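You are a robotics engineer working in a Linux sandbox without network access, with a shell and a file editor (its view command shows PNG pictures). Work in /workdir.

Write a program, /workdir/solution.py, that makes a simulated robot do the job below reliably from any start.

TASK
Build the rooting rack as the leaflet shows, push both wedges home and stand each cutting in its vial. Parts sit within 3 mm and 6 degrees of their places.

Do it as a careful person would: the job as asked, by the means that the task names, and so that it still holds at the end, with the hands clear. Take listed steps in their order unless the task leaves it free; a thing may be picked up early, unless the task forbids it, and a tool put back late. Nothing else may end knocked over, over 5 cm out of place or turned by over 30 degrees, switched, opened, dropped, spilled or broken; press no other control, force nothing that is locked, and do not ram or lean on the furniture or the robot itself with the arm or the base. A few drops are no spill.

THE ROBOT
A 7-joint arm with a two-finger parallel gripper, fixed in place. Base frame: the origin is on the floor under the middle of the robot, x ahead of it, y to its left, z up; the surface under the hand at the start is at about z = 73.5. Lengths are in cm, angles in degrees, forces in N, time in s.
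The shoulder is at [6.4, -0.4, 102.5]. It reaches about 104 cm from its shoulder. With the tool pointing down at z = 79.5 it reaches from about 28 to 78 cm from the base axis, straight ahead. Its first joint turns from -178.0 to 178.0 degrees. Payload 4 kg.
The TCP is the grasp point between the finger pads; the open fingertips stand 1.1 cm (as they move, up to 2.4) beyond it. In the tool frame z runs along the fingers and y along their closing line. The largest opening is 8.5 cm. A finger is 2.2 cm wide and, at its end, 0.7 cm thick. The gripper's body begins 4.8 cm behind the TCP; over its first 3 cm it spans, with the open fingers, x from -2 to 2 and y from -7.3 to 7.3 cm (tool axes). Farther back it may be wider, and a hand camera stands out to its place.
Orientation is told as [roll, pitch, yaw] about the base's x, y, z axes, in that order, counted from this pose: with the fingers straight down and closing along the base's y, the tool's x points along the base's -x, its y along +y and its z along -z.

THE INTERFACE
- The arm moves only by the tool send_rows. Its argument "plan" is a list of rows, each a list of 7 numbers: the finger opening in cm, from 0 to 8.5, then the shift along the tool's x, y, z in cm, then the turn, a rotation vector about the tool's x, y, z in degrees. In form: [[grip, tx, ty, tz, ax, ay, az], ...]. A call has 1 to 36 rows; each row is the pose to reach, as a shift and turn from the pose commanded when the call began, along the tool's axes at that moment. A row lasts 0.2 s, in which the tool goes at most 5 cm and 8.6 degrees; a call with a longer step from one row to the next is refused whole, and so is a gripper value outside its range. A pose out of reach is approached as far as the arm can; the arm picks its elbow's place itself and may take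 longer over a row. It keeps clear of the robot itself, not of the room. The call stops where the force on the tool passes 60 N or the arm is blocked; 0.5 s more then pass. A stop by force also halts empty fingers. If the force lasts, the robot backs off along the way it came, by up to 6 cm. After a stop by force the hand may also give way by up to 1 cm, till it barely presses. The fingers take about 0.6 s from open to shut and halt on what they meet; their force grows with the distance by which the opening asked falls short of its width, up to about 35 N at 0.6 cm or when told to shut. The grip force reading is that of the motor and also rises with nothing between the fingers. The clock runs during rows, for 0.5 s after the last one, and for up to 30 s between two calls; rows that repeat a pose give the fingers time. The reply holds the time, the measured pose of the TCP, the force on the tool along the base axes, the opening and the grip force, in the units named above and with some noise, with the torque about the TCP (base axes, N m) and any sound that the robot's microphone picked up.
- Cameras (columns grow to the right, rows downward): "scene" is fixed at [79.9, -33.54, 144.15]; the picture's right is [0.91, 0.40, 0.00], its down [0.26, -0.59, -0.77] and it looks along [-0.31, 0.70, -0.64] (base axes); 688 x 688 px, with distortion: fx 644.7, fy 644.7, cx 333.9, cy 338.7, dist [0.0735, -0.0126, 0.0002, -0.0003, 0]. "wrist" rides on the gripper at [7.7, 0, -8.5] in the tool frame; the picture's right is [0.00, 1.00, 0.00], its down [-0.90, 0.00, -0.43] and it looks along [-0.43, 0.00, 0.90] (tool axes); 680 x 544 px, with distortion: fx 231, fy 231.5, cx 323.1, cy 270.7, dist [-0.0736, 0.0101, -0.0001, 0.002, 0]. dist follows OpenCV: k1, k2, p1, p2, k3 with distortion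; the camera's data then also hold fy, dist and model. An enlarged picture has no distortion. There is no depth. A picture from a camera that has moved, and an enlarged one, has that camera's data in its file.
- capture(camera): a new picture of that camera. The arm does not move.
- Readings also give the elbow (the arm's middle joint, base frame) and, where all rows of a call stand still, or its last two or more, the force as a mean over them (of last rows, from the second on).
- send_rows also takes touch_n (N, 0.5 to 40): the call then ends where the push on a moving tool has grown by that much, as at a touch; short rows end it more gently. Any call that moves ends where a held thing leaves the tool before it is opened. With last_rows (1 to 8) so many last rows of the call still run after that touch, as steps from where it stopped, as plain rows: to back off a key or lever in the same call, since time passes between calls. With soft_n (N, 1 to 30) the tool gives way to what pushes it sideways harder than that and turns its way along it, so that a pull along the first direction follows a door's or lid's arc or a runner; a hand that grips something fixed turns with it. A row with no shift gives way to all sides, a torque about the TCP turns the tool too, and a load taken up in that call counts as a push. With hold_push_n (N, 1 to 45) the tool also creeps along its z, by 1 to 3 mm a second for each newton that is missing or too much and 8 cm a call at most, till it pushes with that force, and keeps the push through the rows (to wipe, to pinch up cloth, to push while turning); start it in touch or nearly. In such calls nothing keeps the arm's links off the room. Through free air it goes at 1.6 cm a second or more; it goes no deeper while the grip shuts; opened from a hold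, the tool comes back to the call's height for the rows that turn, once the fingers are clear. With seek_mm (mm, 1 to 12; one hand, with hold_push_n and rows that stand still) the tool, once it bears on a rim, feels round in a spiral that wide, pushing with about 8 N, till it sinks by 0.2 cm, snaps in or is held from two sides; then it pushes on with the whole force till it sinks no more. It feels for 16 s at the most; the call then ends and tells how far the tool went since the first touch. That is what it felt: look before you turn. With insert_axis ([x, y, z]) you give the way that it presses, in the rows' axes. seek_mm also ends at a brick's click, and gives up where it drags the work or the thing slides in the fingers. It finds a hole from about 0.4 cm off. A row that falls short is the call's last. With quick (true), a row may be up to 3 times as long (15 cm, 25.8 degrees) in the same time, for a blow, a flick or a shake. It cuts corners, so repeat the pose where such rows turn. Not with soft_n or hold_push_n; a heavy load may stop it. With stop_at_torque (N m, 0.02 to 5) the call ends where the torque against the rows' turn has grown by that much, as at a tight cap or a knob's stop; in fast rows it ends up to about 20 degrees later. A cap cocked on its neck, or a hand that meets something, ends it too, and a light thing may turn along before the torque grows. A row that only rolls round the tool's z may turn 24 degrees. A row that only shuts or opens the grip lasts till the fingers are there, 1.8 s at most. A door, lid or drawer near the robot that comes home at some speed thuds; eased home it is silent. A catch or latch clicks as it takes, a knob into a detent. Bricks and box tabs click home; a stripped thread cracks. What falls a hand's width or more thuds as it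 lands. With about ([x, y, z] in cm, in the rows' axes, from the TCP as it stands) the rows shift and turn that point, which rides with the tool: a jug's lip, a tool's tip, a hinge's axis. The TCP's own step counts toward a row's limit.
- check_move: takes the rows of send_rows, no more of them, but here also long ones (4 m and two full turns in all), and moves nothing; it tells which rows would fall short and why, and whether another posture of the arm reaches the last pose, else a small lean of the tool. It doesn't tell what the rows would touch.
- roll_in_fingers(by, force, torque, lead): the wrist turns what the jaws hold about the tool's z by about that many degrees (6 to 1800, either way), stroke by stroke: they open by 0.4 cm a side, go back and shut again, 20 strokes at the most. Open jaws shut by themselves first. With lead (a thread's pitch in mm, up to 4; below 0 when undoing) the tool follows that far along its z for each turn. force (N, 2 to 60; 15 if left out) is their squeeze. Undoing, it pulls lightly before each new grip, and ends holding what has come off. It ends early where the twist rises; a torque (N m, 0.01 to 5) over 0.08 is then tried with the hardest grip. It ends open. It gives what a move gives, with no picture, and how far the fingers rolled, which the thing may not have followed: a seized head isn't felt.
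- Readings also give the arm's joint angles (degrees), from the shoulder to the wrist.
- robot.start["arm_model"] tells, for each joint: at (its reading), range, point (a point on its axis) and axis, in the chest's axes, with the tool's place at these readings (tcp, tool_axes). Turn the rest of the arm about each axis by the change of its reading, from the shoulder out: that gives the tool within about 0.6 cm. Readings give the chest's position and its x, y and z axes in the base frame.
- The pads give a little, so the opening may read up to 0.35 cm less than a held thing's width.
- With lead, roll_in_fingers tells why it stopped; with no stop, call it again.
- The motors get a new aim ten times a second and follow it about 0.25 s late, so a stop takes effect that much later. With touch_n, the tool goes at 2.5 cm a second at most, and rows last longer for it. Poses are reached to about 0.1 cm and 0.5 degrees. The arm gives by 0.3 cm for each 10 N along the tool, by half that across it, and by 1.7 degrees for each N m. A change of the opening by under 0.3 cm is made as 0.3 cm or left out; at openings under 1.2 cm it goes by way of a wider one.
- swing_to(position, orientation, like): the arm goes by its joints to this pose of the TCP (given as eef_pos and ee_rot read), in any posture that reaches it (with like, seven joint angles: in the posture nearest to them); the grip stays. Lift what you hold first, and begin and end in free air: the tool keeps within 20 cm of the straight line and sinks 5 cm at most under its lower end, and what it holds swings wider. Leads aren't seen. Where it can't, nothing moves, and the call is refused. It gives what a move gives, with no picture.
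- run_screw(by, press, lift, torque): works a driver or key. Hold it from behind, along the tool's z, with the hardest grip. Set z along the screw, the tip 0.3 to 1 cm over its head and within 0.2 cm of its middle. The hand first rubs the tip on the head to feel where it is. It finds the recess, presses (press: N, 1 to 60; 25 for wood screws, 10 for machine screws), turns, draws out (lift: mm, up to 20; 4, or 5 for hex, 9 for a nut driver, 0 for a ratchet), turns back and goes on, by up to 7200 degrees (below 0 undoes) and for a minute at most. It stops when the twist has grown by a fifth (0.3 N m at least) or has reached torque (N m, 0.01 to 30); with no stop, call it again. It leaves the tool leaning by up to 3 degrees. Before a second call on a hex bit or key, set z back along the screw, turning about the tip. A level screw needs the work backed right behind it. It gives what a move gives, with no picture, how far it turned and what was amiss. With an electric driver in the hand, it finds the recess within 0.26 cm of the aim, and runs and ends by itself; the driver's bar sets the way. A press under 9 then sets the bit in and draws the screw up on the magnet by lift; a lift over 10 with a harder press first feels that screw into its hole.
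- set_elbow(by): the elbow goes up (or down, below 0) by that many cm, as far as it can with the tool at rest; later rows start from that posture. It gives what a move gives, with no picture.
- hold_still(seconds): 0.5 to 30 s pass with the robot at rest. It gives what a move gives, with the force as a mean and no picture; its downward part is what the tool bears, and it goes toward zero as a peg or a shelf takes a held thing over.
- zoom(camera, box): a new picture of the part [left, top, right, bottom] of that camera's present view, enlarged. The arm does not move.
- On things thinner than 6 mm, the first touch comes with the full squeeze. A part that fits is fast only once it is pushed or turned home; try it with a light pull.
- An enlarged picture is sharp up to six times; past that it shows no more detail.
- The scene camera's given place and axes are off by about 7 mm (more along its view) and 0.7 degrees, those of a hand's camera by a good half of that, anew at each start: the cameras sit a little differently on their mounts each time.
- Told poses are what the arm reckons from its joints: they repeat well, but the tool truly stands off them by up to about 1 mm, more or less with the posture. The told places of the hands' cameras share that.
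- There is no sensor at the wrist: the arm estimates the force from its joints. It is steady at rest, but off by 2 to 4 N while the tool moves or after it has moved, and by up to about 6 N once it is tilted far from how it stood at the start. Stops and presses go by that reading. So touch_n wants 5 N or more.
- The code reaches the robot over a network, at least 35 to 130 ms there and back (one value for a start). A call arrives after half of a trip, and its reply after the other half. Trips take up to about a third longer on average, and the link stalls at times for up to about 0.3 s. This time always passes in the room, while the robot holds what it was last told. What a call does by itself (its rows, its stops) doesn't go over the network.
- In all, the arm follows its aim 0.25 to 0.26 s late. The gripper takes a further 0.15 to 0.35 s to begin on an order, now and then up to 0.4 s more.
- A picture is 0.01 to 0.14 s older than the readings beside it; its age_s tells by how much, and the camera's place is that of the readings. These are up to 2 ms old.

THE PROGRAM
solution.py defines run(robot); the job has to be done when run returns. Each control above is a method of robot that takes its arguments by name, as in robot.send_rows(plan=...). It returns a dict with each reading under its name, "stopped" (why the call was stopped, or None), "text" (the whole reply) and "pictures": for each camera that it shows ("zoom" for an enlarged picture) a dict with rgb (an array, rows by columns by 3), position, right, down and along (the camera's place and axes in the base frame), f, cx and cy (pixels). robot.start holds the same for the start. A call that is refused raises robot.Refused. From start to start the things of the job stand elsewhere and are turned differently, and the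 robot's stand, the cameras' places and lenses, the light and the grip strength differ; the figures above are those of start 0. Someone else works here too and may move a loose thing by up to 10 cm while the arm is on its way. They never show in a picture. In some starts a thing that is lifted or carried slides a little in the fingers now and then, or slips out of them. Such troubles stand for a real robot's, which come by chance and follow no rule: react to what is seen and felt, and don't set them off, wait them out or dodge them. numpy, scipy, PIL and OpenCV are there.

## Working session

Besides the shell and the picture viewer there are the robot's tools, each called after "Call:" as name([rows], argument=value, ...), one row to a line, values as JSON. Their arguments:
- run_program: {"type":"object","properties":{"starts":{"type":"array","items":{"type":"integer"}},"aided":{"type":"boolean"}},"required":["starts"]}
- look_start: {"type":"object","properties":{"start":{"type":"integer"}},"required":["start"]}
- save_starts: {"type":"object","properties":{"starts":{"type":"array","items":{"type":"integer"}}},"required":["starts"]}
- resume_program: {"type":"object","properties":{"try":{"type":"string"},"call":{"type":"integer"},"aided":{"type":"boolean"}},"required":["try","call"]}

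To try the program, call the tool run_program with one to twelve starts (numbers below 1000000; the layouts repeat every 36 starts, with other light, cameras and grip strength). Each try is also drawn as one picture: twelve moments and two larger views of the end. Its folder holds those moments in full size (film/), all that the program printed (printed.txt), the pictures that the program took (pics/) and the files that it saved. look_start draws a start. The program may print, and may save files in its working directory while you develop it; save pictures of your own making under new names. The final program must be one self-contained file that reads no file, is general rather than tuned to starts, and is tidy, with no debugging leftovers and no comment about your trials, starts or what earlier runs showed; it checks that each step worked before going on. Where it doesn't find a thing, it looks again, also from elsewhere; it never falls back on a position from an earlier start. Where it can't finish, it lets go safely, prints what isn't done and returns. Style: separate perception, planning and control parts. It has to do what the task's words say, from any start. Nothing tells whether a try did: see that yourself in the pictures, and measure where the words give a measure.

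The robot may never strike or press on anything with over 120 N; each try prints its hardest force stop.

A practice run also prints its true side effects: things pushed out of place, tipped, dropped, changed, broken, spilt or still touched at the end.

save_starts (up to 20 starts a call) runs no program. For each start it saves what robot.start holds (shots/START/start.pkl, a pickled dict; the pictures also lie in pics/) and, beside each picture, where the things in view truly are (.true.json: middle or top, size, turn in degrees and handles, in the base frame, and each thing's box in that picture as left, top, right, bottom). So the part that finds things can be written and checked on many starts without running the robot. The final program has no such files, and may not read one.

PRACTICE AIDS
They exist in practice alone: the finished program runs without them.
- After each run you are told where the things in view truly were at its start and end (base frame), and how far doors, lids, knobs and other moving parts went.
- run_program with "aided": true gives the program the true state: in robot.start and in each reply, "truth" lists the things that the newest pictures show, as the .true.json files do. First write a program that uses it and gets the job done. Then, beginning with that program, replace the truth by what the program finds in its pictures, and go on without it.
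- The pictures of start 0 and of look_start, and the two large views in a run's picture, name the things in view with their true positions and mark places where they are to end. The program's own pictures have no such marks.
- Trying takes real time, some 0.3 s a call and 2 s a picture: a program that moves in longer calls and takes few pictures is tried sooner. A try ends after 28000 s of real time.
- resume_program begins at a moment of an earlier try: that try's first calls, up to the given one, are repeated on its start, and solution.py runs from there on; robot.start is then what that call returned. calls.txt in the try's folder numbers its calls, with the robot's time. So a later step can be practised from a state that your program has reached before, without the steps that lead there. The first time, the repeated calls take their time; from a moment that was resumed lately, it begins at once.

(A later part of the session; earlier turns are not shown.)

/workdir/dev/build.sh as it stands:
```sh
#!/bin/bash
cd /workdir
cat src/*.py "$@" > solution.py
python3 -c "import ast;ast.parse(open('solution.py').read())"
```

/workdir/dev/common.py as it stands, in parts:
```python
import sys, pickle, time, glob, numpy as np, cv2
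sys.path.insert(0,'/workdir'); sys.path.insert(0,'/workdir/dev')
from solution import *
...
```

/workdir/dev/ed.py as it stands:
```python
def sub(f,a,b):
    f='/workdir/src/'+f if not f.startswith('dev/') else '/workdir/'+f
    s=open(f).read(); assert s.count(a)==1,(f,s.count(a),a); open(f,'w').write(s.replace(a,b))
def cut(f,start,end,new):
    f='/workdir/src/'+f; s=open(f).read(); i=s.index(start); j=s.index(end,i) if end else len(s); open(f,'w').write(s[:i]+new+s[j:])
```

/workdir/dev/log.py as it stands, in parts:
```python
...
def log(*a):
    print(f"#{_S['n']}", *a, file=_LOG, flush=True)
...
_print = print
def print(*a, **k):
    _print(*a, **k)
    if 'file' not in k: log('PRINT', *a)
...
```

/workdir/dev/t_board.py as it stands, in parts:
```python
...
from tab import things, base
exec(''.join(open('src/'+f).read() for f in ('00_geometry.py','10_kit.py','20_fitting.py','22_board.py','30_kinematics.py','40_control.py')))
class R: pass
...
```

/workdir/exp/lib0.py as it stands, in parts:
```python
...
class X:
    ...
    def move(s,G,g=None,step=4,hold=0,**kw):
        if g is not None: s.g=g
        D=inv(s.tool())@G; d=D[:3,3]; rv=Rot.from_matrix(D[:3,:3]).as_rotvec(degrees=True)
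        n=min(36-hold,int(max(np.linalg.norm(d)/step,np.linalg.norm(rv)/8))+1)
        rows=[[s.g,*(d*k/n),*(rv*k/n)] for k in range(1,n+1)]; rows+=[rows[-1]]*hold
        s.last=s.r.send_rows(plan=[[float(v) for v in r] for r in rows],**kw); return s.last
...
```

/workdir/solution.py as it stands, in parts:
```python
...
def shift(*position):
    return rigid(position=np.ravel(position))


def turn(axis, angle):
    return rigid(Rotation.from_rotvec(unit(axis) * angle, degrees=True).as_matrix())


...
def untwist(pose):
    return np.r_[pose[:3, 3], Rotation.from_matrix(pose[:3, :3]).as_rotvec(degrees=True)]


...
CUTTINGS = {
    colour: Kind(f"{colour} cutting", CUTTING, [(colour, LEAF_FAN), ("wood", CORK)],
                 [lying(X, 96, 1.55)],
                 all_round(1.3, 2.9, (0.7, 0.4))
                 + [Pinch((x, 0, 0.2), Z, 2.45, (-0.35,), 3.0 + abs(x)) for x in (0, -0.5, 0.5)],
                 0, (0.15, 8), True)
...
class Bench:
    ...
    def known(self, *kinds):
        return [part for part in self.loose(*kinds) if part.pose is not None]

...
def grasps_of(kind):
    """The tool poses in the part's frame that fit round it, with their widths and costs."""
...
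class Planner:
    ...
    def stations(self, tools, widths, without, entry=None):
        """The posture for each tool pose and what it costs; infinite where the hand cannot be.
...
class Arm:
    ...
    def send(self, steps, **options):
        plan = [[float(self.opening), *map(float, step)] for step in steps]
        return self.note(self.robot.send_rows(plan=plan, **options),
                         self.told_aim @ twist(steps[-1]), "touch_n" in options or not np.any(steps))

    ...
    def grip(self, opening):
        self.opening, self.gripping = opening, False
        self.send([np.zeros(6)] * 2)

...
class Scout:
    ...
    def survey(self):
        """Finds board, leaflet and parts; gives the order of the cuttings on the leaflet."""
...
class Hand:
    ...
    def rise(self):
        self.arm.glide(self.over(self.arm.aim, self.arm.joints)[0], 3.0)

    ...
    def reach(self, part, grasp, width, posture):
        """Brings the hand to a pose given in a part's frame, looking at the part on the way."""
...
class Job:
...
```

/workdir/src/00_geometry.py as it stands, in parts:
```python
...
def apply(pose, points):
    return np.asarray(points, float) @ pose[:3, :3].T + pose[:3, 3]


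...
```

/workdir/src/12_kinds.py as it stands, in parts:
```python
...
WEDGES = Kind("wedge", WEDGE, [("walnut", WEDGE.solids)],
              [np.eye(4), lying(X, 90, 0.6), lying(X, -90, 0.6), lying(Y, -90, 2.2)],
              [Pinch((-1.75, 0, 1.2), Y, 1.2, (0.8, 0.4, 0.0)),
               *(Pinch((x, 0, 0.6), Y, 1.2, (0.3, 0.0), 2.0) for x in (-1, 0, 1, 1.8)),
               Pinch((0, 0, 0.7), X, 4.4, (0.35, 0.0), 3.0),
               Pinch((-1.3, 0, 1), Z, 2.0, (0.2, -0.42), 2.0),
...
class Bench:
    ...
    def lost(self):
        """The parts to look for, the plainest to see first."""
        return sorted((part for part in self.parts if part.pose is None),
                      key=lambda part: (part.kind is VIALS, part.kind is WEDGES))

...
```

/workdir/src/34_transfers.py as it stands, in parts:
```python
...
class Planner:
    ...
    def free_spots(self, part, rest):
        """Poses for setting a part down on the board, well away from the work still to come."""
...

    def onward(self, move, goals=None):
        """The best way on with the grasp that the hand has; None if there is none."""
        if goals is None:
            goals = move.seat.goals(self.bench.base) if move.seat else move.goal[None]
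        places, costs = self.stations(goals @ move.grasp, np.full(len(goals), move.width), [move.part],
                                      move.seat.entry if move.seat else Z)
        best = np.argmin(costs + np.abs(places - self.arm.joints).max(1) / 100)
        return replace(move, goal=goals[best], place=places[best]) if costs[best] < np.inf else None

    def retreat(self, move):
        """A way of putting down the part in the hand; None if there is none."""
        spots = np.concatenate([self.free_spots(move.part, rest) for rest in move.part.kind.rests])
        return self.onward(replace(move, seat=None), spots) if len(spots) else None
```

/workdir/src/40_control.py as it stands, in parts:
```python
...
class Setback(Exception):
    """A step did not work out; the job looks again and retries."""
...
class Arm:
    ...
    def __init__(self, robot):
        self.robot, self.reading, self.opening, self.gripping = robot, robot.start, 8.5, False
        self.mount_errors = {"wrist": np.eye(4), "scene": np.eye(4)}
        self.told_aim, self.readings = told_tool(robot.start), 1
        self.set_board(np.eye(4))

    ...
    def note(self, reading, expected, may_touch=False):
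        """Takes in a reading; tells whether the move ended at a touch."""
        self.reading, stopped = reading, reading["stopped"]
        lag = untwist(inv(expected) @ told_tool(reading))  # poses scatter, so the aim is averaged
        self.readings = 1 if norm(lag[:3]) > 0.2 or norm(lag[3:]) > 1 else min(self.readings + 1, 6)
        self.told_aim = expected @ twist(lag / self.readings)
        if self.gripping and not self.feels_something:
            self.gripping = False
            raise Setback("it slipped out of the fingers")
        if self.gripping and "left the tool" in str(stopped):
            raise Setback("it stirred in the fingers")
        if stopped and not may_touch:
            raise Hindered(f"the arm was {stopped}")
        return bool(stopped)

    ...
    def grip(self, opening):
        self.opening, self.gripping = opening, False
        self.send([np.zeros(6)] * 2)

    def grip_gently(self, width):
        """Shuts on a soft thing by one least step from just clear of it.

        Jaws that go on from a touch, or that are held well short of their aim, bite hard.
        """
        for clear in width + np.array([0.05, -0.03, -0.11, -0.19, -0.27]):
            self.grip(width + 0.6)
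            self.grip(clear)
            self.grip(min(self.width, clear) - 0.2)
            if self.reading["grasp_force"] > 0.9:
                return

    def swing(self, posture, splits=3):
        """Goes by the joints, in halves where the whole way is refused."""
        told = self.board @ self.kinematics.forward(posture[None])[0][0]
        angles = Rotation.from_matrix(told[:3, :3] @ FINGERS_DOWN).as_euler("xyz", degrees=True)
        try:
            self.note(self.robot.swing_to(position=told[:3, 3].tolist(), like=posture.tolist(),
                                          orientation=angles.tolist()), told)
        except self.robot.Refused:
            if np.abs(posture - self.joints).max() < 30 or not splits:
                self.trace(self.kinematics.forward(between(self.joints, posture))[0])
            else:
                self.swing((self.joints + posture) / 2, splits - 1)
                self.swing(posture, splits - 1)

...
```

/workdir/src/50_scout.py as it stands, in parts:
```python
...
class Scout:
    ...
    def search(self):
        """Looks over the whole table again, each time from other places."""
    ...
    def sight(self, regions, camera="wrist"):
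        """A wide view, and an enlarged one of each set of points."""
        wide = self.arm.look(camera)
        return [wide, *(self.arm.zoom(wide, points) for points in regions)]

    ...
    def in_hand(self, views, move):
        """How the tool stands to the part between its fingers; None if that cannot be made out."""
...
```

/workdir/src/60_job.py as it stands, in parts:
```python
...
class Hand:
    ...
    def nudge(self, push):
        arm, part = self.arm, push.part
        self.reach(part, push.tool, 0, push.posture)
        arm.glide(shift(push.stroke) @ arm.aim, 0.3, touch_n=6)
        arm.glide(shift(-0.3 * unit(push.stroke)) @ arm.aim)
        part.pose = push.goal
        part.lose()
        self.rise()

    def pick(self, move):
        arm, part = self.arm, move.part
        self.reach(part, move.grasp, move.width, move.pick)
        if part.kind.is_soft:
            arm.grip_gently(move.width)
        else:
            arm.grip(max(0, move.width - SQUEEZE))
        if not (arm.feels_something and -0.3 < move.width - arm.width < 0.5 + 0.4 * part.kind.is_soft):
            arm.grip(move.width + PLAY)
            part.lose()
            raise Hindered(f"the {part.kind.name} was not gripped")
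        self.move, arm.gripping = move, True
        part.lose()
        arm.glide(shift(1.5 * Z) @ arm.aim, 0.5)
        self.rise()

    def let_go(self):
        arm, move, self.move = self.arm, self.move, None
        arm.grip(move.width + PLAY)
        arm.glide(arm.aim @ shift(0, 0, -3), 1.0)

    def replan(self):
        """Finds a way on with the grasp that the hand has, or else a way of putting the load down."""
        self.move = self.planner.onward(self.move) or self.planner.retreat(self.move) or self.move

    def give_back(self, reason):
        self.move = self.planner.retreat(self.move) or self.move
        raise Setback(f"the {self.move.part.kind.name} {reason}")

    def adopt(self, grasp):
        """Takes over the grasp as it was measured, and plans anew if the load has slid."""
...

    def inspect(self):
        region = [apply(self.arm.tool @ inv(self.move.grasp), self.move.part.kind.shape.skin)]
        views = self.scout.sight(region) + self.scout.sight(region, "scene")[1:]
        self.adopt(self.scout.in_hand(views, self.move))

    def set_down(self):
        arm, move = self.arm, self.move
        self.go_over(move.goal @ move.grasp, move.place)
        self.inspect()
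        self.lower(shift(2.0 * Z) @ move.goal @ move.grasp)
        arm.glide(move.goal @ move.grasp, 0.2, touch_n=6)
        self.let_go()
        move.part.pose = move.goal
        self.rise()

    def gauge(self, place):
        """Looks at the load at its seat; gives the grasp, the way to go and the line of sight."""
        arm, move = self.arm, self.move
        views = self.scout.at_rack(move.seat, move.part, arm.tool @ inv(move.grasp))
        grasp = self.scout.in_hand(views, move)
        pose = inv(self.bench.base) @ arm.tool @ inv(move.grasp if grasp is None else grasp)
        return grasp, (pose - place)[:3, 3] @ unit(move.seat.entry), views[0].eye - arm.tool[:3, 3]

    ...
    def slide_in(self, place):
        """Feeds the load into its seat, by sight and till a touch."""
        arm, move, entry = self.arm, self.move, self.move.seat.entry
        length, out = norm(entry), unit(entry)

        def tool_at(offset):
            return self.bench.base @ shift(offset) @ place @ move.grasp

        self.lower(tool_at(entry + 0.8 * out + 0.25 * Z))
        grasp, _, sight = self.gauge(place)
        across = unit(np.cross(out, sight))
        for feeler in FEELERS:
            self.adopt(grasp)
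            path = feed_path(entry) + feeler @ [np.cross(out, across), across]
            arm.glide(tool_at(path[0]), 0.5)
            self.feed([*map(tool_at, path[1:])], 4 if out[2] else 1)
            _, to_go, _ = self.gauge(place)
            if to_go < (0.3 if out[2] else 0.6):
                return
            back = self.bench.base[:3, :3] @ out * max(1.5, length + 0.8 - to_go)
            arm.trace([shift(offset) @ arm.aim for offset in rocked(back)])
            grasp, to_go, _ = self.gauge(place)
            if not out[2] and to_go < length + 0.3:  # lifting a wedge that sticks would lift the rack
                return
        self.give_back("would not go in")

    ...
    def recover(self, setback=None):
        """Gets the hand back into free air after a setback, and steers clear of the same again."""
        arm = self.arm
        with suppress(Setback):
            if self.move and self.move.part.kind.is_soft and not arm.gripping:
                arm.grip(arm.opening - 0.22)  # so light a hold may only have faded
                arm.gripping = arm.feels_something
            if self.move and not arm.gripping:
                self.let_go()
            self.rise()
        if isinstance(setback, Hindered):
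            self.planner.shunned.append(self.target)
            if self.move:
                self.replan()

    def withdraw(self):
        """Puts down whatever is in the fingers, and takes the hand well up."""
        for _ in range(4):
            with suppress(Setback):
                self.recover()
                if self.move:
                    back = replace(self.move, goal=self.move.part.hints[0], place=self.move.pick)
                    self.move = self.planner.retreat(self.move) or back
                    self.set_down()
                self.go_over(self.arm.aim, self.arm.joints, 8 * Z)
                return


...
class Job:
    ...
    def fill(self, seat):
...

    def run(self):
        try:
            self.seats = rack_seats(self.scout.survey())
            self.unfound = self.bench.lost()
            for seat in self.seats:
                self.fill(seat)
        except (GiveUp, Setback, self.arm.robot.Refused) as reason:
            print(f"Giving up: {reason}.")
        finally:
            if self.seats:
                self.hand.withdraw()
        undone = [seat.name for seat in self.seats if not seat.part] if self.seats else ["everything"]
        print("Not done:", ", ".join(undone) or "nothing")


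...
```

```bash
cd /workdir; for s in 9 3; do echo == $s; grep -v -e ' fit ' -e share -e found runs/048_start$s/log.txt | grep -B1 -A1 -e 'left the' | sed -E 's/\[[^]]*\] F/F/; s/the commanded pose.*//; s/the held thing//; s/send_//' | cut -c1-110 | head -70; done; sed -n '/^#34/p' runs/048_start0/log.txt; head -50 runs/048_start0/calls.txt | tail -20
```

```text
== 9
#37    n2  t79 F [-2.1  1.6  0. ] g 4.11 0.1 
#38    n2  t81 F [-2.2  1.6  0. ] g 3.07 0.1 stopped in row 2:  left the tool; 
#39    n2  t82 F [-2.1  1.9 -2.7] g 2.73 0.3 
--
#41    n2  t85 F [-0.3  0.7  0.1] g 4.11 0.1 
#42    n2  t87 F [-0.3  0.9  0.1] g 2.73 0.0 stopped in row 2:  left the tool; 
#43    n2  t88 F [-1.   0.2 -2.4] g 2.73 0.2 
--
#91    n2 {'touch_n': 8.0} t160 F [-2.4 -0.3 -0.7] g 4.11 0.1 
#92    n2  t162 F [-2.8  1.1  0.6] g 3.56 1.7 stopped in row 2:  left the tool; 
#93    n2  t163 F [-0.4  0.9 -1.2] g 2.68 1.7 
--
#96    n2  t167 F [-1.6  0.6  0.1] g 2.55 18.4 
#97    n2  t168 F [-1.5  1.9 -0.7] g 2.83 0.9 stopped in row 2:  left the tool; 
#98    n2  t170 F [-1.5  2.5 -0.4] g 4.08 0.0 
--
#111    n2  t194 F [-0.7  1.4 -0.3] g 4.11 0.1 
#112    n2  t196 F [-0.8  1.4 -0.4] g 2.99 0.0 stopped in row 2:  left the tool; 
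#113    n2  t198 F [-0.9  2.6 -0.1] g 2.65 0.8 
--
#197    n2  t313 F [ 0.3  0.1 -0.9] g 2.47 0.0 
#198    n2  t314 F [ 0.8 -0.3 -3. ] g 2.52 0.1 stopped in row 2:  left the tool; 
#199    n2  t315 F [ 0.6 -0.3 -3.7] g 4.11 0.0 
--
#208    n2 {'touch_n': 8.0} t325 F [ 0.1  3.  -1.3] g 4.11 0.0 
#209    n2  t327 F [ 0.1  2.9 -1.1] g 2.47 0.1 stopped in row 2:  left the tool; 
#210    n2  t328 F [-0.3  0.5 -1.2] g 2.6 1.9 
--
#225    n2  t349 F [1.2 1.9 0. ] g 2.21 13.1 
#226    n2  t350 F [ 0.3  1.7 -1.7] g 3.25 1.5 stopped in row 2:  left the tool; 
#227    n2  t351 F [ 0.9  1.2 -1.2] g 4.08 0.1 
--
#246    n2  t374 F [-0.2  2.1 -1.4] g 2.83 0.1 
#247    n4  t375 F [-2.2  3.5 -0.7] g 2.44 0.1 stopped in row 1:  left the tool; 
#248    n2  t376 F [-2.2  3.5 -0.6] g 4.16 0.0 
== 3
#37    n2  t86 F [-1.2 -0.4 -0.9] g 4.08 0.1 
#38    n2  t88 F [-1.2 -0.4 -0.8] g 2.72 0.0 stopped in row 2:  left the tool; 
#39    n2  t90 F [-0.4  0.6 -1.3] g 2.75 0.4 
--
#152    n2  t242 F [-1.  -0.1 -1.8] g 4.08 0.0 
#153    n2  t244 F [-1.  -0.3 -1.9] g 3.32 1.9 stopped in row 2:  left the tool; 
#154    n2  t244 F [-0.8 -0.  -1.1] g 2.6 1.6 
--
#156    n2  t247 F [-0.9 -0.5 -0.9] g 4.08 0.0 
#157    n2  t249 F [-0.8 -0.4 -0.9] g 2.57 0.0 stopped in row 2:  left the tool; 
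#158    n2  t250 F [-1.5 -0.8 -1.4] g 2.6 0.4 
--
#225    n2  t338 F [-0.1 -0.5  0.4] g 4.08 0.1 
#226    n2  t340 F [ 0.1 -0.4  0.9] g 2.52 0.8 stopped in row 2:  left the tool; 
#227    n2  t341 F [-0.6 -0.8 -0.4] g 2.52 1.2 
--
#233    n2  t349 F [-1.1 -0.8  0.5] g 4.11 0.1 
#234    n2  t351 F [-0.9 -0.9  0.3] g 2.57 0.0 stopped in row 2:  left the tool; 
#235    n2  t352 F [-0.1 -0.8 -1.6] g 2.57 0.2 
--
#242    n2  t362 F [-0.4 -0.5 -0.3] g 2.16 0.0 
#243    n2  t363 F [-1.3 -1.3 -0.5] g 2.84 0.0 stopped in row 1:  left the tool; 
#244    n2  t364 F [-0.7 -1.3 -0.8] g 4.08 0.0 
--
#257    n2  t388 F [-0.8 -1.2 -0.6] g 4.08 0.2 
#258    n2  t390 F [-0.7 -1.3 -0.7] g 2.52 1.6 stopped in row 2:  left the tool; 
#259    n2  t391 F [-0.4 -1.  -1.8] g 2.52 1.0 
--
#261    n2  t394 F [-1.  -0.8 -0.5] g 4.08 0.1 
#262    n2  t396 F [-0.9 -0.9 -0.6] g 2.52 0.2 stopped in row 2:  left the tool; 
#263    n2  t397 F [-0.6 -1.9 -1.1] g 2.52 0.5 
--
#273    n2  t410 F [ 0.7 -0.8 -0.2] g 4.08 0.1 
#274    n2  t412 F [ 0.7 -0.7 -0.4] g 2.52 0.6 stopped in row 2:  left the tool; 
#275    n2  t413 F [ 0.1 -0.8 -0.1] g 2.52 0.2 
--
#277    n2  t416 F [-0.9 -0.2 -0.1] g 4.11 0.0 
#278    n2  t418 F [-1.3 -0.1 -0.4] g 2.52 0.0 stopped in row 2:  left the tool; 
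#279    n2  t419 F [-0.6 -0.8 -0.3] g 2.57 0.1 
--
#289    n2  t432 F [ 0.6 -0.1  0.2] g 4.08 0.1 
#290    n2  t434 F [ 0.7 -0.3  0. ] g 2.52 0.1 stopped in row 2:  left the tool; 
#291    n2  t435 F [-0.8 -1.3 -1.2] g 2.52 0.4 
--
#293    n2  t438 F [-0.6 -0.4 -0.6] g 4.11 0.1 
#294    n2  t440 F [-0.7 -0.4 -0.7] g 2.52 0.0 stopped in row 2:  left the tool; 
#295    n2  t441 F [-0.4 -0.4 -2.4] g 2.52 0.4 
--
#297    n2  t444 F [ 0.3 -1.1 -0.5] g 4.08 0.0 
#298    n2  t446 F [ 0.4 -1.2 -0.6] g 2.52 0.7 stopped in row 2:  left the tool; 
#299    n2  t447 F [-0.2 -1.5 -0.9] g 2.52 0.9 
#34   send_ n2  t75 [29.4   2.32  3.02] F [-1.3  0.4  1.5] g 2.72 0.1 stopped in row 2: the held thing left the tool; the commanded pose is 
31 71.5 s capture
32 71.5 s zoom
33 73.2 s send_rows
34 75.2 s send_rows
35 76.1 s send_rows
36 77.7 s send_rows
37 79.0 s send_rows
38 80.3 s send_rows
39 81.3 s send_rows
40 82.8 s send_rows
41 84.2 s send_rows
42 85.5 s send_rows
43 86.5 s send_rows
44 88.0 s send_rows
45 89.5 s send_rows
46 90.9 s send_rows
47 91.8 s send_rows
48 93.4 s send_rows
49 94.7 s send_rows
50 96.0 s send_rows
```

```bash
cd /workdir; cat > dev/gs.py <<'EOF'
import re,sys
for r in sys.argv[1:]:
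    print('==',r); cur=None
    for l in open(f'runs/{r}/log.txt'):
        if ' PLAN ' in l:
            if cur: print(*cur[:1], *cur[1][:16])
            m=re.search(r"\('(\w+) cutting'.*np.float64\((2\.\d+)\)",l)
            cur=[l.split()[0]+m.group(1)[:3]+m.group(2),[]] if m else None
        m=re.search(r" g ([\d.]+) ([\d.]+)(.*)",l)
        if cur and m and float(m.group(1))<3.3: cur[1].append(m.group(1)+'/'+m.group(2)+('!' if 'left' in m.group(3) else ''))
    if cur: print(*cur[:1], *cur[1][:16])
EOF
python3 dev/gs.py 047_start{0,2,3,9,4,18,20,1} | cut -c1-170
```

```text
== 047_start0
#482pur2.9 2.96/0.0 2.72/1.3 2.72/1.0 2.72/1.1 2.72/0.8 2.72/1.1 2.72/1.1 2.72/1.5 2.72/1.0
#520gre2.9 2.92/0.0 2.68/2.4 2.68/1.9 2.68/1.9 2.68/1.6 2.68/2.1 2.68/2.0 2.68/1.5 2.68/2.0
#559red2.9 2.96/0.1 2.72/1.3 2.72/1.4 2.72/0.8 2.72/1.1 2.72/1.7 2.72/1.4 2.72/1.6 2.72/0.9
#598yel2.9 3.0/0.0 2.76/1.7 2.76/0.9 2.76/1.5 2.76/1.2 2.76/0.7 2.72/0.9 2.72/1.5 2.72/1.1
== 047_start2
#453pur2.9 2.92/0.1 2.68/2.3 2.68/1.0 2.68/1.4 2.68/1.4 2.68/1.1 2.68/1.0 2.68/1.3 2.68/1.4
#490gre2.9 2.95/0.1 2.71/1.3 2.71/1.2 2.71/1.1 2.71/1.0 2.71/1.0 2.71/0.9 2.71/1.0
#527red2.9 3.0/0.0 2.71/1.3 2.71/0.8 2.71/1.3 2.71/0.9 2.71/1.4 2.71/1.3 2.71/1.0 2.71/1.2
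#564yel2.9 2.92/0.0 2.64/1.8 2.64/1.2 2.64/0.9 2.64/1.0 2.64/1.1 2.64/1.4 2.64/1.5 2.64/0.5 2.64/0.9 2.64/1.7
== 047_start3
#421pur2.9 2.92/0.1 2.72/2.0 2.69/1.1 2.69/1.2 2.69/1.1 2.69/1.1 2.69/1.2 2.69/1.1! 2.69/1.0 2.69/0.9 2.69/1.0 2.69/0.4 2.69/0.7 2.69/0.7
#459pur2.9 2.96/0.1 2.72/1.6 2.72/2.0 2.72/1.2 2.72/1.2 2.72/1.4 2.72/1.0 2.72/1.2 2.72/1.4
#497gre2.8 2.92/0.1 2.69/0.9 2.87/0.3 2.69/2.1 2.64/1.5 2.64/0.9 2.64/2.1 2.64/1.7 2.64/1.4 2.64/2.3
#525gre2.9 2.92/0.1 2.69/1.7 2.69/1.2 2.72/1.6 2.69/1.3! 2.69/1.4 2.69/1.7 2.69/1.3 2.69/1.2 2.69/1.2
#564red2.9 2.96/0.1 2.72/1.4 2.72/1.2 2.72/1.2 2.72/1.4 2.72/1.4 2.72/1.3 2.72/1.1 2.72/1.5 2.72/0.8
#603yel2.9 2.92/0.1 2.69/1.5 2.69/0.6 2.69/0.4 2.69/1.0 2.69/0.9 2.69/1.2 2.69/0.9 2.69/0.8 2.69/1.0
== 047_start9
#175gre2.9 2.91/0.0 2.73/1.7 2.68/1.1 2.68/1.2 2.68/1.1 2.68/1.1 2.68/1.1
== 047_start4
#446pur2.9 2.93/0.1 2.67/1.9 2.67/1.4 2.67/1.7 2.67/1.4 2.67/1.3 2.67/1.5 2.67/1.0 2.67/1.0
#484gre2.9 2.96/0.1 2.73/1.0 2.73/1.1 2.73/1.0 2.73/1.3 2.73/1.5 2.73/1.6 2.73/1.1 2.73/1.4
#522red2.9 2.93/0.0 2.93/0.0 2.93/0.1 2.67/1.9 2.67/1.3 2.67/1.5 2.67/1.5 2.67/1.3 2.67/2.0
#549red2.9 2.96/0.1 2.67/1.0 2.67/1.3 2.73/1.0 2.73/1.0 2.73/1.4 2.67/1.5 2.67/1.1 2.67/1.9
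#587yel2.9 2.99/0.0 2.73/0.8 2.93/0.0 2.67/2.4 2.67/1.6 2.67/1.9 2.67/1.0 2.67/1.5 2.67/1.4 2.67/2.1 2.67/2.0
== 047_start18
#476gre2.5 2.92/0.0 2.68/1.2 2.68/0.6 2.68/1.2 2.68/1.7 2.68/1.0 2.68/2.0
#499pur2.9 2.96/0.1 2.72/1.2 2.72/1.1 2.72/0.7 2.72/0.6 2.72/1.1 2.72/1.0 2.72/0.9 2.72/1.4 2.72/1.2 2.72/1.3 2.72/0.9 2.72/1.2 2.72/0.8 2.72/0.8
#547pur2.9 3.0/0.0 2.76/1.0 2.72/1.0 2.76/0.3 2.88/2.3! 2.56/0.0 2.56/0.1 2.56/0.0 2.28/0.0
#592pur2.9 2.92/0.0 2.64/0.6 2.84/0.1 2.56/0.7 2.76/0.1 2.52/1.2 2.52/0.7 2.52/1.0 2.52/1.0 2.52/0.6 2.52/1.3 2.52/1.0 2.52/0.8 2.52/1.2 2.52/1.6
#630pur2.9 3.0/0.1 2.68/0.1 2.88/0.0 2.64/0.9 2.84/0.2 2.56/1.1 2.56/0.6 2.56/1.1 2.56/0.7 2.56/1.1 2.56/1.0 2.56/0.9 2.56/1.1
#674gre2.9 2.96/0.0 2.72/1.6 2.72/1.0 2.72/1.1 2.72/0.8 2.72/0.8 2.72/0.7 2.72/1.2 2.72/1.1 2.72/1.3! 2.72/0.9 2.72/0.7 2.72/1.0 2.72/1.0 2.72/0.9
#791red2.45 3.08/0.0 2.48/0.0 2.28/3.6 2.24/1.7 2.24/1.3 2.24/1.3 2.24/0.8 2.24/1.2 2.24/1.1
#815red2.9 2.92/0.1 3.04/2.3! 2.8/0.8 2.8/1.7 2.8/1.3 2.8/1.3 2.8/1.1 2.8/1.3 2.8/1.4
#853yel2.9
#859yel2.9 3.0/0.0 2.76/1.5 2.76/1.3 2.76/1.3 2.76/1.5 2.76/1.2 2.76/1.2 2.76/1.5 2.76/1.0
== 047_start20
#411pur2.45 3.08/0.0 2.48/0.0 2.28/2.2 2.24/1.3 2.24/1.2 2.24/1.2 2.24/1.4 2.24/1.9 2.24/1.2
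#436pur2.9 2.92/0.0 2.68/1.4 2.68/1.0 2.68/1.4 2.68/1.5 2.68/2.1 2.68/1.3 2.68/1.3 2.68/0.8! 2.68/1.5 2.68/1.5 2.68/0.4 2.68/1.1 2.68/1.1
#487gre2.45 3.04/0.1 2.44/0.1 2.28/3.1 2.24/2.6 2.2/1.5 2.2/1.5 2.2/1.3 2.2/0.9 2.2/1.9
#512gre2.9 3.0/0.0 2.76/1.2 2.76/1.1 2.76/1.3 2.76/1.2 2.76/0.9 2.76/1.2 2.76/1.4 2.76/0.7
#550red2.9 2.92/0.1 2.68/1.1 2.68/1.6 2.68/1.0 2.68/1.3 2.68/0.9 2.68/1.2 2.68/1.2 2.68/1.4 2.68/1.1 2.68/1.3
#590yel2.9 2.96/0.1 2.72/1.3 2.72/0.5 2.72/0.7 2.72/0.8 2.72/1.0 2.72/0.9 2.72/0.9
#615yel2.9 2.92/0.0 2.68/1.7 2.68/1.9 2.68/1.4 2.68/1.1 2.68/1.6 2.68/1.3 2.68/1.4 2.68/1.6
== 047_start1
#469pur2.45 3.04/0.0 2.57/0.1 2.33/1.8 2.29/1.0 2.29/0.8 2.29/0.8 2.29/1.1 2.29/0.8 2.33/1.1
#494pur2.9 3.01/0.1 2.73/0.0 2.88/0.5 2.85/1.3 2.64/1.9 2.6/0.8 2.6/1.3 2.6/1.2 2.6/0.7 2.6/1.4 2.6/0.8 2.6/1.6
#538gre2.9 2.91/0.1 2.57/19.4! 2.76/0.7 2.76/0.7 2.76/0.7 2.76/0.7 2.76/0.6 2.76/0.9
#563gre2.9 2.91/0.1 2.67/1.4 2.67/0.8 2.67/1.2 2.67/1.4 2.67/0.8 2.67/1.2 2.67/1.4 2.67/1.4 2.67/1.4
#602red2.9 2.94/0.1 2.73/1.2 2.73/1.1 2.73/0.8 2.73/1.5 2.73/1.4 2.73/1.3 2.73/1.1 2.73/1.3
#640yel2.45 3.01/0.2 2.51/0.1 2.33/1.8 2.29/1.2 2.23/0.4 2.23/0.8 2.23/0.9 2.29/1.0
#664yel2.9 2.94/0.1 2.73/0.8 2.91/0.0 2.67/1.1 2.67/1.5 2.67/1.3 2.67/1.3 2.67/1.0 2.67/0.9 2.67/0.9 2.67/1.5 2.67/1.3
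```

```bash
cd /workdir; cat > exp/g3.py <<'EOF'


def main(robot):
    job = _S['job'] = Job(robot); arm, hand, bench = job.arm, job.hand, job.bench
    job.scout.survey()
    rng = np.random.default_rng(1); f = open('grips.txt', 'w')
    for colour in CUTTINGS:
        for attempt in range(3):
            try:
                part = bench.known(CUTTINGS[colour])
                if not part:
                    job.scout.search(); continue
                part = part[0]
                grasps, widths, costs = grasps_of(part.kind)
                picks, pc = job.planner.stations(part.pose @ grasps, widths, [part])
                tot = np.where(widths > 2.8, costs + pc, np.inf); k = np.argmin(tot)
                if not np.isfinite(tot[k]):
                    _print(colour, 'no grasp'); break
                hand.reach(part, grasps[k], widths[k], picks[k])
                P = arm.aim
                for n in range(20):
                    arm.opening = 3.5
                    Q = P @ shift(0, rng.uniform(-0.12, 0.12), 0) @ turn(Z, rng.uniform(-4, 4))
                    arm.send([np.zeros(6)] * 2 + [untwist(inv(arm.aim) @ Q)] * 2, touch_n=30)
                    clear = rng.uniform(2.96, 3.1)
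                    arm.grip(clear); a = arm.width, arm.reading['grasp_force']
                    arm.grip(min(arm.width, clear) - 0.2)
                    _print(colour, round(clear, 2), *a, arm.width, arm.reading['grasp_force'], int(bool(arm.reading['stopped'])), file=f, flush=True)
                arm.grip(4.1)
                hand.rise()
                break
            except Setback as s:
                _print(colour, s); arm.grip(4.1); hand.rise()
EOF
dev/build.sh dev/log.py exp/g3.py; python3 -c "import ast;ast.parse(open('solution.py').read())"
```

```text
(no output)
```

Call:
run_program(starts=[3,18,9,1])

```text
start 3: the program ran to its end; ended at 476 s after 308 calls; force stops 0; side effects: none; picture: runs/049_start3/film.png
truly, at the start (base frame, cm): side cheek middle [41.5, 50.0, 79.6], turned -45.0 degrees; locking wedge middle [15.0, 45.2, 75.4], turned -64.0 degrees; side cheek middle [73.3, 18.1, 79.6], turned -45.0 degrees; locking wedge middle [77.9, -4.7, 75.4], turned -102.0 degrees; top rail middle [43.9, 20.6, 76.1], turned -45.0 degrees; rooting vial middle [31.1, 56.1, 79.9], turned -48.0 degrees; tradescantia cutting middle [59.3, -0.1, 75.8], turned -142.0 degrees; rooting vial middle [55.2, 45.0, 79.9], turned 7.0 degrees; pothos cutting middle [77.8, 9.2, 75.8], turned 86.0 degrees; rooting vial middle [38.5, 35.7, 79.9], turned 91.0 degrees; coleus cutting middle [56.7, 20.2, 75.8], turned 33.0 degrees; rooting vial middle [61.7, 39.0, 79.9], turned -46.0 degrees; philodendron cutting middle [69.0, -7.4, 75.8], turned 42.0 degrees; slate sign middle [34.4, 58.4, 76.8], turned -45.0 degrees
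truly, at the end (base frame, cm): side cheek middle [41.5, 50.0, 79.6], turned -45.0 degrees; locking wedge middle [15.0, 45.2, 75.4], turned -64.0 degrees; side cheek middle [73.3, 18.1, 79.6], turned -45.0 degrees; locking wedge middle [77.9, -4.7, 75.4], turned -102.0 degrees; top rail middle [43.9, 20.6, 76.1], turned -45.0 degrees; rooting vial middle [31.1, 56.1, 79.9], turned -48.0 degrees; tradescantia cutting middle [59.0, 0.3, 75.8], turned -146.0 degrees; rooting vial middle [55.2, 45.0, 79.9], turned 7.0 degrees; pothos cutting middle [78.5, 9.2, 75.8], turned 86.0 degrees; rooting vial middle [38.5, 35.7, 79.9], turned 91.0 degrees; coleus cutting middle [56.8, 20.1, 75.8], turned 32.0 degrees; rooting vial middle [61.7, 39.0, 79.9], turned -46.0 degrees; philodendron cutting middle [69.2, -7.8, 75.8], turned 39.0 degrees; slate sign middle [34.4, 58.4, 76.8], turned -45.0 degrees; work board middle [51.2, 27.9, 76.6], turned -45.0 degrees; rooting rack base middle [56.3, 33.0, 75.4], turned -45.0 degrees
calls 308 real 478 t 476.1

start 18: the program ran to its end; ended at 262 s after 165 calls; force stops 0; side effects: none; picture: runs/049_start18/film.png
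truly, at the start (base frame, cm): side cheek middle [34.4, 50.0, 79.6], turned -45.0 degrees; locking wedge middle [39.2, 28.1, 75.4], turned -168.0 degrees; side cheek middle [66.2, 18.1, 79.6], turned -45.0 degrees; locking wedge middle [72.4, 0.7, 75.4], turned -4.0 degrees; top rail middle [36.9, 20.6, 76.1], turned -45.0 degrees; rooting vial middle [6.4, 44.0, 79.9], turned -117.0 degrees; tradescantia cutting middle [54.4, -3.2, 75.6], turned -48.0 degrees; rooting vial middle [44.5, 25.5, 79.9], turned 49.0 degrees; pothos cutting middle [49.9, 2.8, 75.8], turned 47.0 degrees; rooting vial middle [17.9, 35.6, 79.9], turned -155.0 degrees; coleus cutting middle [64.6, 9.4, 75.8], turned 179.0 degrees; rooting vial middle [21.8, 58.5, 79.9], turned 70.0 degrees; philodendron cutting middle [71.5, 11.4, 75.8], turned -140.0 degrees; slate sign middle [27.3, 58.4, 76.8], turned -45.0 degrees; work board middle [44.1, 27.9, 76.6], turned -45.0 degrees; rooting rack base middle [49.3, 33.0, 75.4], turned -45.0 degrees
truly, at the end (base frame, cm): side cheek middle [34.4, 50.0, 79.6], turned -45.0 degrees; locking wedge middle [39.2, 28.1, 75.4], turned -168.0 degrees; side cheek middle [66.2, 18.1, 79.6], turned -45.0 degrees; locking wedge middle [72.4, 0.7, 75.4], turned -4.0 degrees; top rail middle [36.9, 20.6, 76.1], turned -45.0 degrees; rooting vial middle [6.4, 44.0, 79.9], turned -117.0 degrees; tradescantia cutting middle [54.4, -3.3, 75.6], turned -48.0 degrees; rooting vial middle [44.5, 25.5, 79.9], turned 49.0 degrees; pothos cutting middle [50.2, 2.3, 75.8], turned 48.0 degrees; rooting vial middle [17.9, 35.6, 79.9], turned -155.0 degrees; coleus cutting middle [64.6, 9.4, 75.8], turned 179.0 degrees; rooting vial middle [21.8, 58.5, 79.9], turned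 70.0 degrees; philodendron cutting middle [71.3, 11.5, 75.8], turned -137.0 degrees; slate sign middle [27.3, 58.4, 76.8], turned -45.0 degrees; rooting rack base middle [49.3, 33.0, 75.4], turned -45.0 degrees; work board middle [44.1, 27.9, 76.6], turned -45.0 degrees
purple no grasp
red no grasp
calls 165 real 258 t 262.2

start 9: the program ran to its end; ended at 374 s after 236 calls; force stops 0; side effects: none; picture: runs/049_start9/film.png
truly, at the start (base frame, cm): side cheek middle [59.7, 21.0, 79.6], turned -90.0 degrees; locking wedge middle [47.2, 5.1, 75.4], turned 37.0 degrees; side cheek middle [59.7, -24.0, 79.6], turned -90.0 degrees; locking wedge middle [39.9, -36.4, 75.4], turned -162.0 degrees; top rail middle [40.7, -1.5, 76.1], turned -90.0 degrees; rooting vial middle [42.3, 37.9, 79.9], turned 75.0 degrees; tradescantia cutting middle [54.9, -38.2, 75.8], turned 158.0 degrees; rooting vial middle [74.4, 26.2, 74.9], turned -88.0 degrees; pothos cutting middle [48.2, -3.7, 75.8], turned 3.0 degrees; rooting vial middle [47.8, 24.4, 79.9], turned 89.0 degrees; coleus cutting middle [51.7, -29.2, 75.8], turned 123.0 degrees; rooting vial middle [66.5, 10.3, 79.9], turned 4.0 degrees; philodendron cutting middle [45.5, -41.4, 75.8], turned -96.0 degrees; slate sign middle [60.7, 32.0, 76.8], turned -90.0 degrees; work board middle [50.9, -1.5, 76.6], turned -90.0 degrees; rooting rack base middle [58.1, -1.5, 75.4], turned -90.0 degrees
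truly, at the end (base frame, cm): side cheek middle [59.7, 21.0, 79.6], turned -90.0 degrees; locking wedge middle [47.2, 5.1, 75.4], turned 37.0 degrees; side cheek middle [59.7, -24.0, 79.6], turned -90.0 degrees; locking wedge middle [39.9, -36.4, 75.4], turned -162.0 degrees; top rail middle [40.7, -1.5, 76.1], turned -90.0 degrees; tradescantia cutting middle [55.0, -37.7, 75.8], turned 157.0 degrees; rooting vial middle [74.4, 26.2, 74.9], turned -88.0 degrees; pothos cutting middle [48.3, -4.2, 75.8], turned 4.0 degrees; rooting vial middle [47.8, 24.4, 79.9], turned 89.0 degrees; coleus cutting middle [51.7, -29.2, 75.8], turned 123.0 degrees; rooting vial middle [66.5, 10.3, 79.9], turned 4.0 degrees; philodendron cutting middle [45.2, -41.4, 75.8], turned -95.0 degrees; slate sign middle [60.7, 32.0, 76.8], turned -90.0 degrees; work board middle [50.9, -1.5, 76.6], turned -90.0 degrees; rooting rack base middle [58.2, -1.5, 75.4], turned -90.0 degrees
red no grasp
calls 236 real 373 t 373.5

start 1: the program ran to its end; ended at 283 s after 166 calls; force stops 0; side effects: none; picture: runs/049_start1/film.png
truly, at the start (base frame, cm): side cheek middle [54.6, 6.0, 79.6], turned -90.0 degrees; locking wedge middle [51.6, 18.6, 75.4], turned -178.0 degrees; side cheek middle [54.7, -39.0, 79.6], turned -90.0 degrees; locking wedge middle [56.2, -42.7, 75.4], turned -164.0 degrees; top rail middle [35.7, -16.5, 76.1], turned -90.0 degrees; rooting vial middle [31.1, 11.1, 79.9], turned -141.0 degrees; tradescantia cutting middle [34.7, -45.6, 75.7], turned 115.0 degrees; rooting vial middle [45.4, 23.7, 79.9], turned 136.0 degrees; pothos cutting middle [39.1, -58.0, 75.7], turned 22.0 degrees; rooting vial middle [69.1, 13.8, 74.9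], turned 89.0 degrees; coleus cutting middle [46.9, -55.7, 75.8], turned -86.0 degrees; rooting vial middle [42.4, -17.2, 79.9], turned -109.0 degrees; philodendron cutting middle [50.2, -48.3, 75.8], turned -1.0 degrees; slate sign middle [55.6, 17.0, 76.8], turned -90.0 degrees; work board middle [45.9, -16.5, 76.6], turned -90.0 degrees
truly, at the end (base frame, cm): side cheek middle [54.6, 6.0, 79.6], turned -90.0 degrees; locking wedge middle [51.6, 18.6, 75.4], turned -178.0 degrees; side cheek middle [54.7, -39.0, 79.6], turned -90.0 degrees; locking wedge middle [56.2, -42.7, 75.4], turned -164.0 degrees; top rail middle [35.7, -16.5, 76.1], turned -90.0 degrees; rooting vial middle [31.1, 11.1, 79.9], turned -141.0 degrees; tradescantia cutting middle [34.7, -45.6, 75.7], turned 115.0 degrees; rooting vial middle [45.4, 23.7, 79.9], turned 136.0 degrees; pothos cutting middle [39.2, -58.5, 75.7], turned 24.0 degrees; rooting vial middle [69.1, 13.8, 74.9], turned 89.0 degrees; coleus cutting middle [46.7, -55.6, 75.8], turned -85.0 degrees; rooting vial middle [42.4, -17.2, 79.9], turned -109.0 degrees; philodendron cutting middle [50.2, -48.3, 75.8], turned -1.0 degrees; slate sign middle [55.6, 17.0, 76.8], turned -90.0 degrees; work board middle [45.9, -16.5, 76.6], turned -90.0 degrees; rooting rack base middle [53.2, -16.5, 75.4], turned -90.0 degrees
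purple no grasp
yellow no grasp
calls 166 real 268 t 283.3
```

```bash
cd /workdir; cat > dev/g4.py <<'EOF'
import sys,numpy as np,glob
R=[]
for f in sorted(glob.glob(f'runs/{sys.argv[1]}_*/grips.txt')):
    for l in open(f):
        p=l.split(); r=list(map(float,p[1:])); R.append(r)
        if r[5] or r[4]>3 or not 0.15<r[1]-r[3]<0.33 or r[2]>0.3: print(f[5:17],l.strip())
R=np.array(R); print(len(R))
for lo in np.arange(2.9,3.16,0.04):
    m=(R[:,1]>=lo-0.001)&(R[:,1]<lo+0.039)
    if m.any(): print(round(lo,2),m.sum(),'w',R[m,3].mean().round(2),'F',np.percentile(R[m,4],[0,10,50,90,100]))
print('meas-asked',np.percentile(R[:,1]-R[:,0],[0,10,50,90,100]))
EOF
python3 dev/g4.py 049
```

```text
049_start1/g green 3.02 3.01 0.1 3.01 0.0 0
049_start1/g red 3.03 3.01 0.0 3.01 0.0 0
049_start1/g red 3.01 3.01 0.1 3.01 0.0 0
049_start1/g red 3.02 3.01 0.1 3.01 0.0 0
049_start18/ green 2.98 2.96 0.1 2.76 0.1 1
049_start3/g red 2.97 2.96 0.2 2.96 0.0 0
049_start3/g red 2.98 2.96 0.1 2.96 0.1 0
049_start9/g purple 3.05 3.04 0.1 3.04 0.1 0
049_start9/g green 3.08 3.04 0.0 2.89 1.9 0
049_start9/g yellow 2.98 2.96 0.0 2.81 2.0 0
220
2.9 1 w 2.72 F [1.3 1.3 1.3 1.3 1.3]
2.94 16 w 2.78 F [0.   0.1  1.45 1.95 2.3 ]
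2.98 48 w 2.79 F [0.  0.4 1.2 1.7 1.8]
3.02 76 w 2.8 F [0.  0.5 1.1 1.7 2.2]
3.06 47 w 2.83 F [0.1  0.26 0.8  1.2  1.8 ]
3.1 30 w 2.84 F [0.2  0.2  0.55 1.11 1.8 ]
3.14 2 w 2.87 F [0.4  0.44 0.6  0.76 0.8 ]
meas-asked [-0.07 -0.03  0.    0.05  0.08]
```

```bash
cd /workdir; cat > /tmp/e.py <<'EOF'
import sys; sys.path.insert(0,'/workdir/dev')
from ed import *
C='40_control.py'; J='60_job.py'; T='34_transfers.py'
sub(C,"""        self.robot, self.reading, self.opening, self.gripping = robot, robot.start, 8.5, False
""","""        self.robot, self.reading, self.opening = robot, robot.start, 8.5
        self.hold = None    # "firm" or "light" while something is carried
""")
sub(C,"""        if self.gripping and not self.feels_something:
            self.gripping = False
            raise Setback("it slipped out of the fingers")
        if self.gripping and "left the tool" in str(stopped):
""","""        if self.hold == "firm" and not self.feels_something:
            raise Setback("it slipped out of the fingers")
        if self.hold and "left the tool" in str(stopped):
""")
sub(C,"self.opening, self.gripping = opening, False","self.opening, self.hold = opening, None")
cut(C,"        for clear in width + np","    def swing","""        for clear in width + np.array([0.045] * 5 + [0.0, -0.08]):
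            self.grip(width + 0.6)
            self.grip(clear + 0.045)
            if self.width > clear:
                self.grip(self.opening - 0.27)
                if self.reading["grasp_force"] > 0.8:
                    return

""")
sub(J,"self.move, arm.gripping = move, True",'self.move, arm.hold = move, "light" if part.kind.is_soft else "firm"')
sub(J,"self.planner.retreat(self.move) or self.move\n\n    def give_back","self.planner.retreat(self.move)\n\n    def give_back")
sub(J,"        self.move = self.planner.retreat(self.move) or self.move\n","        self.move = self.planner.retreat(self.move)\n")
cut(J,"    def inspect(self):","    def set_down",'''    def seen_grasp(self):
        region = [apply(self.arm.tool @ inv(self.move.grasp), self.move.part.kind.shape.skin)]
        views = self.scout.sight(region) + self.scout.sight(region, "scene")[1:]
        return self.scout.in_hand(views, self.move)

    def has_load(self):
        """Whether the load is still in the fingers; a light hold is not always felt."""
        return self.arm.feels_something or self.arm.hold == "light" and self.seen_grasp() is not None

''')
s=open('/workdir/src/'+J).read().replace("self.inspect()","self.adopt(self.seen_grasp())"); open('/workdir/src/'+J,'w').write(s)
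sub(J,"(0.3 if out[2] else 0.6)","(0.3 if out[2] else 0.8)")
sub(J,"""            grasp, to_go, _ = self.gauge(place)
            if not out[2] and to_go < length + 0.3:  # lifting a wedge that sticks would lift the rack
                return
""","""            grasp, _, _ = self.gauge(place)
""")
cut(J,"        arm = self.arm\n        with suppress(Setback):\n            if self.move and self.move.part.kind.is_soft","            self.rise()\n        if isinstance","""        with suppress(Setback):
            if self.move and not self.has_load():
                self.let_go()
""")
sub(J,"""                    back = replace(self.move, goal=self.move.part.hints[0], place=self.move.pick)
                    self.move = self.planner.retreat(self.move) or back
""","""                    self.move = self.planner.retreat(self.move)
""")
sub(J,"""    def run(self):
        try:""",'''    def build(self):
        self.unfound = self.bench.lost()
        first_wedge, last_wedge = (seat for seat in self.seats if seat.kind is WEDGES)
        for seat in self.seats:
            self.fill(seat)
            if seat is last_wedge:  # the frame rocks till then, which eases the first one
                first_wedge.part.fitted, first_wedge.part = False, None
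                self.fill(first_wedge)

    def run(self):
        try:''')
sub(J,"""            self.unfound = self.bench.lost()
            for seat in self.seats:
                self.fill(seat)
        except""","""            self.build()
        except""")
cut(T,"    def onward(","\0" if 0 else "        spots = np.concatenate([self.free_spots(move.part, rest)",'''    def onward(self, move, goals=None, drop=0.0):
        """The best way on with the grasp that the hand has; None if there is none."""
        if goals is None:
            goals = move.seat.goals(self.bench.base) if move.seat else move.goal[None]
        tools, entry = shift(drop * Z) @ goals @ move.grasp, move.seat.entry if move.seat else Z
        places, costs = self.stations(tools, np.full(len(goals), move.width), [move.part], entry)
        best = np.argmin(costs + np.abs(places - self.arm.joints).max(1) / 100)
        return replace(move, goal=goals[best], place=places[best]) if costs[best] < np.inf else None

    def retreat(self, move):
        """A way of putting down the part in the hand; at a pinch, back where it was taken up."""
        back = replace(move, seat=None, goal=move.part.hints[0], place=move.pick)
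''')
sub(T,"        return self.onward(replace(move, seat=None), spots) if len(spots) else None\n","""        ways = (self.onward(back, spots, drop) for drop in (0, 0.8, 1.6) if len(spots))
        return next(filter(None, ways), back)
""")
EOF
python3 /tmp/e.py; grep -n gripping src/*.py; sed -n '/def recover/,/^# ====/p' src/60_job.py; tail -22 src/34_transfers.py; cat src/00_geometry.py | head -30
```

```text
    def recover(self, setback=None):
        """Gets the hand back into free air after a setback, and steers clear of the same again."""
        with suppress(Setback):
            if self.move and not self.has_load():
                self.let_go()
            self.rise()
        if isinstance(setback, Hindered):
            self.planner.shunned.append(self.target)
            if self.move:
                self.replan()

    def withdraw(self):
        """Puts down whatever is in the fingers, and takes the hand well up."""
        for _ in range(4):
            with suppress(Setback):
                self.recover()
                if self.move:
                    self.move = self.planner.retreat(self.move)
                    self.set_down()
                self.go_over(self.arm.aim, self.arm.joints, 8 * Z)
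                return


# ==================================================================================================
                move = helper(part, goals, seat.entry)
                if move:
                    return move
        return next(filter(None, (self.nudging(part) for part in parts if part.kind is not VIALS)), None)

    def onward(self, move, goals=None, drop=0.0):
        """The best way on with the grasp that the hand has; None if there is none."""
        if goals is None:
            goals = move.seat.goals(self.bench.base) if move.seat else move.goal[None]
        tools, entry = shift(drop * Z) @ goals @ move.grasp, move.seat.entry if move.seat else Z
        places, costs = self.stations(tools, np.full(len(goals), move.width), [move.part], entry)
        best = np.argmin(costs + np.abs(places - self.arm.joints).max(1) / 100)
        return replace(move, goal=goals[best], place=places[best]) if costs[best] < np.inf else None

    def retreat(self, move):
        """A way of putting down the part in the hand; at a pinch, back where it was taken up."""
        back = replace(move, seat=None, goal=move.part.hints[0], place=move.pick)
        spots = np.concatenate([self.free_spots(move.part, rest) for rest in move.part.kind.rests])
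        ways = (self.onward(back, spots, drop) for drop in (0, 0.8, 1.6) if len(spots))
        return next(filter(None, ways), back)


"""Builds the rooting rack: cheeks, slate, top rail, wedges, vials and cuttings, in that order.

Lengths are in cm and angles in degrees. Poses are 4 x 4 matrices in the board frame: its origin
lies on the work board under the middle of the rack, x runs along the rack to the right, y away
from the robot and z up.
"""
import itertools
from contextlib import suppress
from dataclasses import dataclass, field, replace
from functools import cached_property, lru_cache

import cv2
import numpy as np
from numpy.linalg import inv, norm
from scipy import ndimage
from scipy.sparse.csgraph import dijkstra
from scipy.spatial.transform import Rotation

# ==================================================================================================
# Geometry
# ==================================================================================================

X, Y, Z = np.eye(3)


def unit(v):
    v = np.asarray(v, float)
    return v / (norm(v, axis=-1, keepdims=True) + 1e-12)
```

```bash
cd /workdir; dev/build.sh dev/log.py; python3 -m pyflakes solution.py 2>/dev/null | head
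```

```text
(no output)
```

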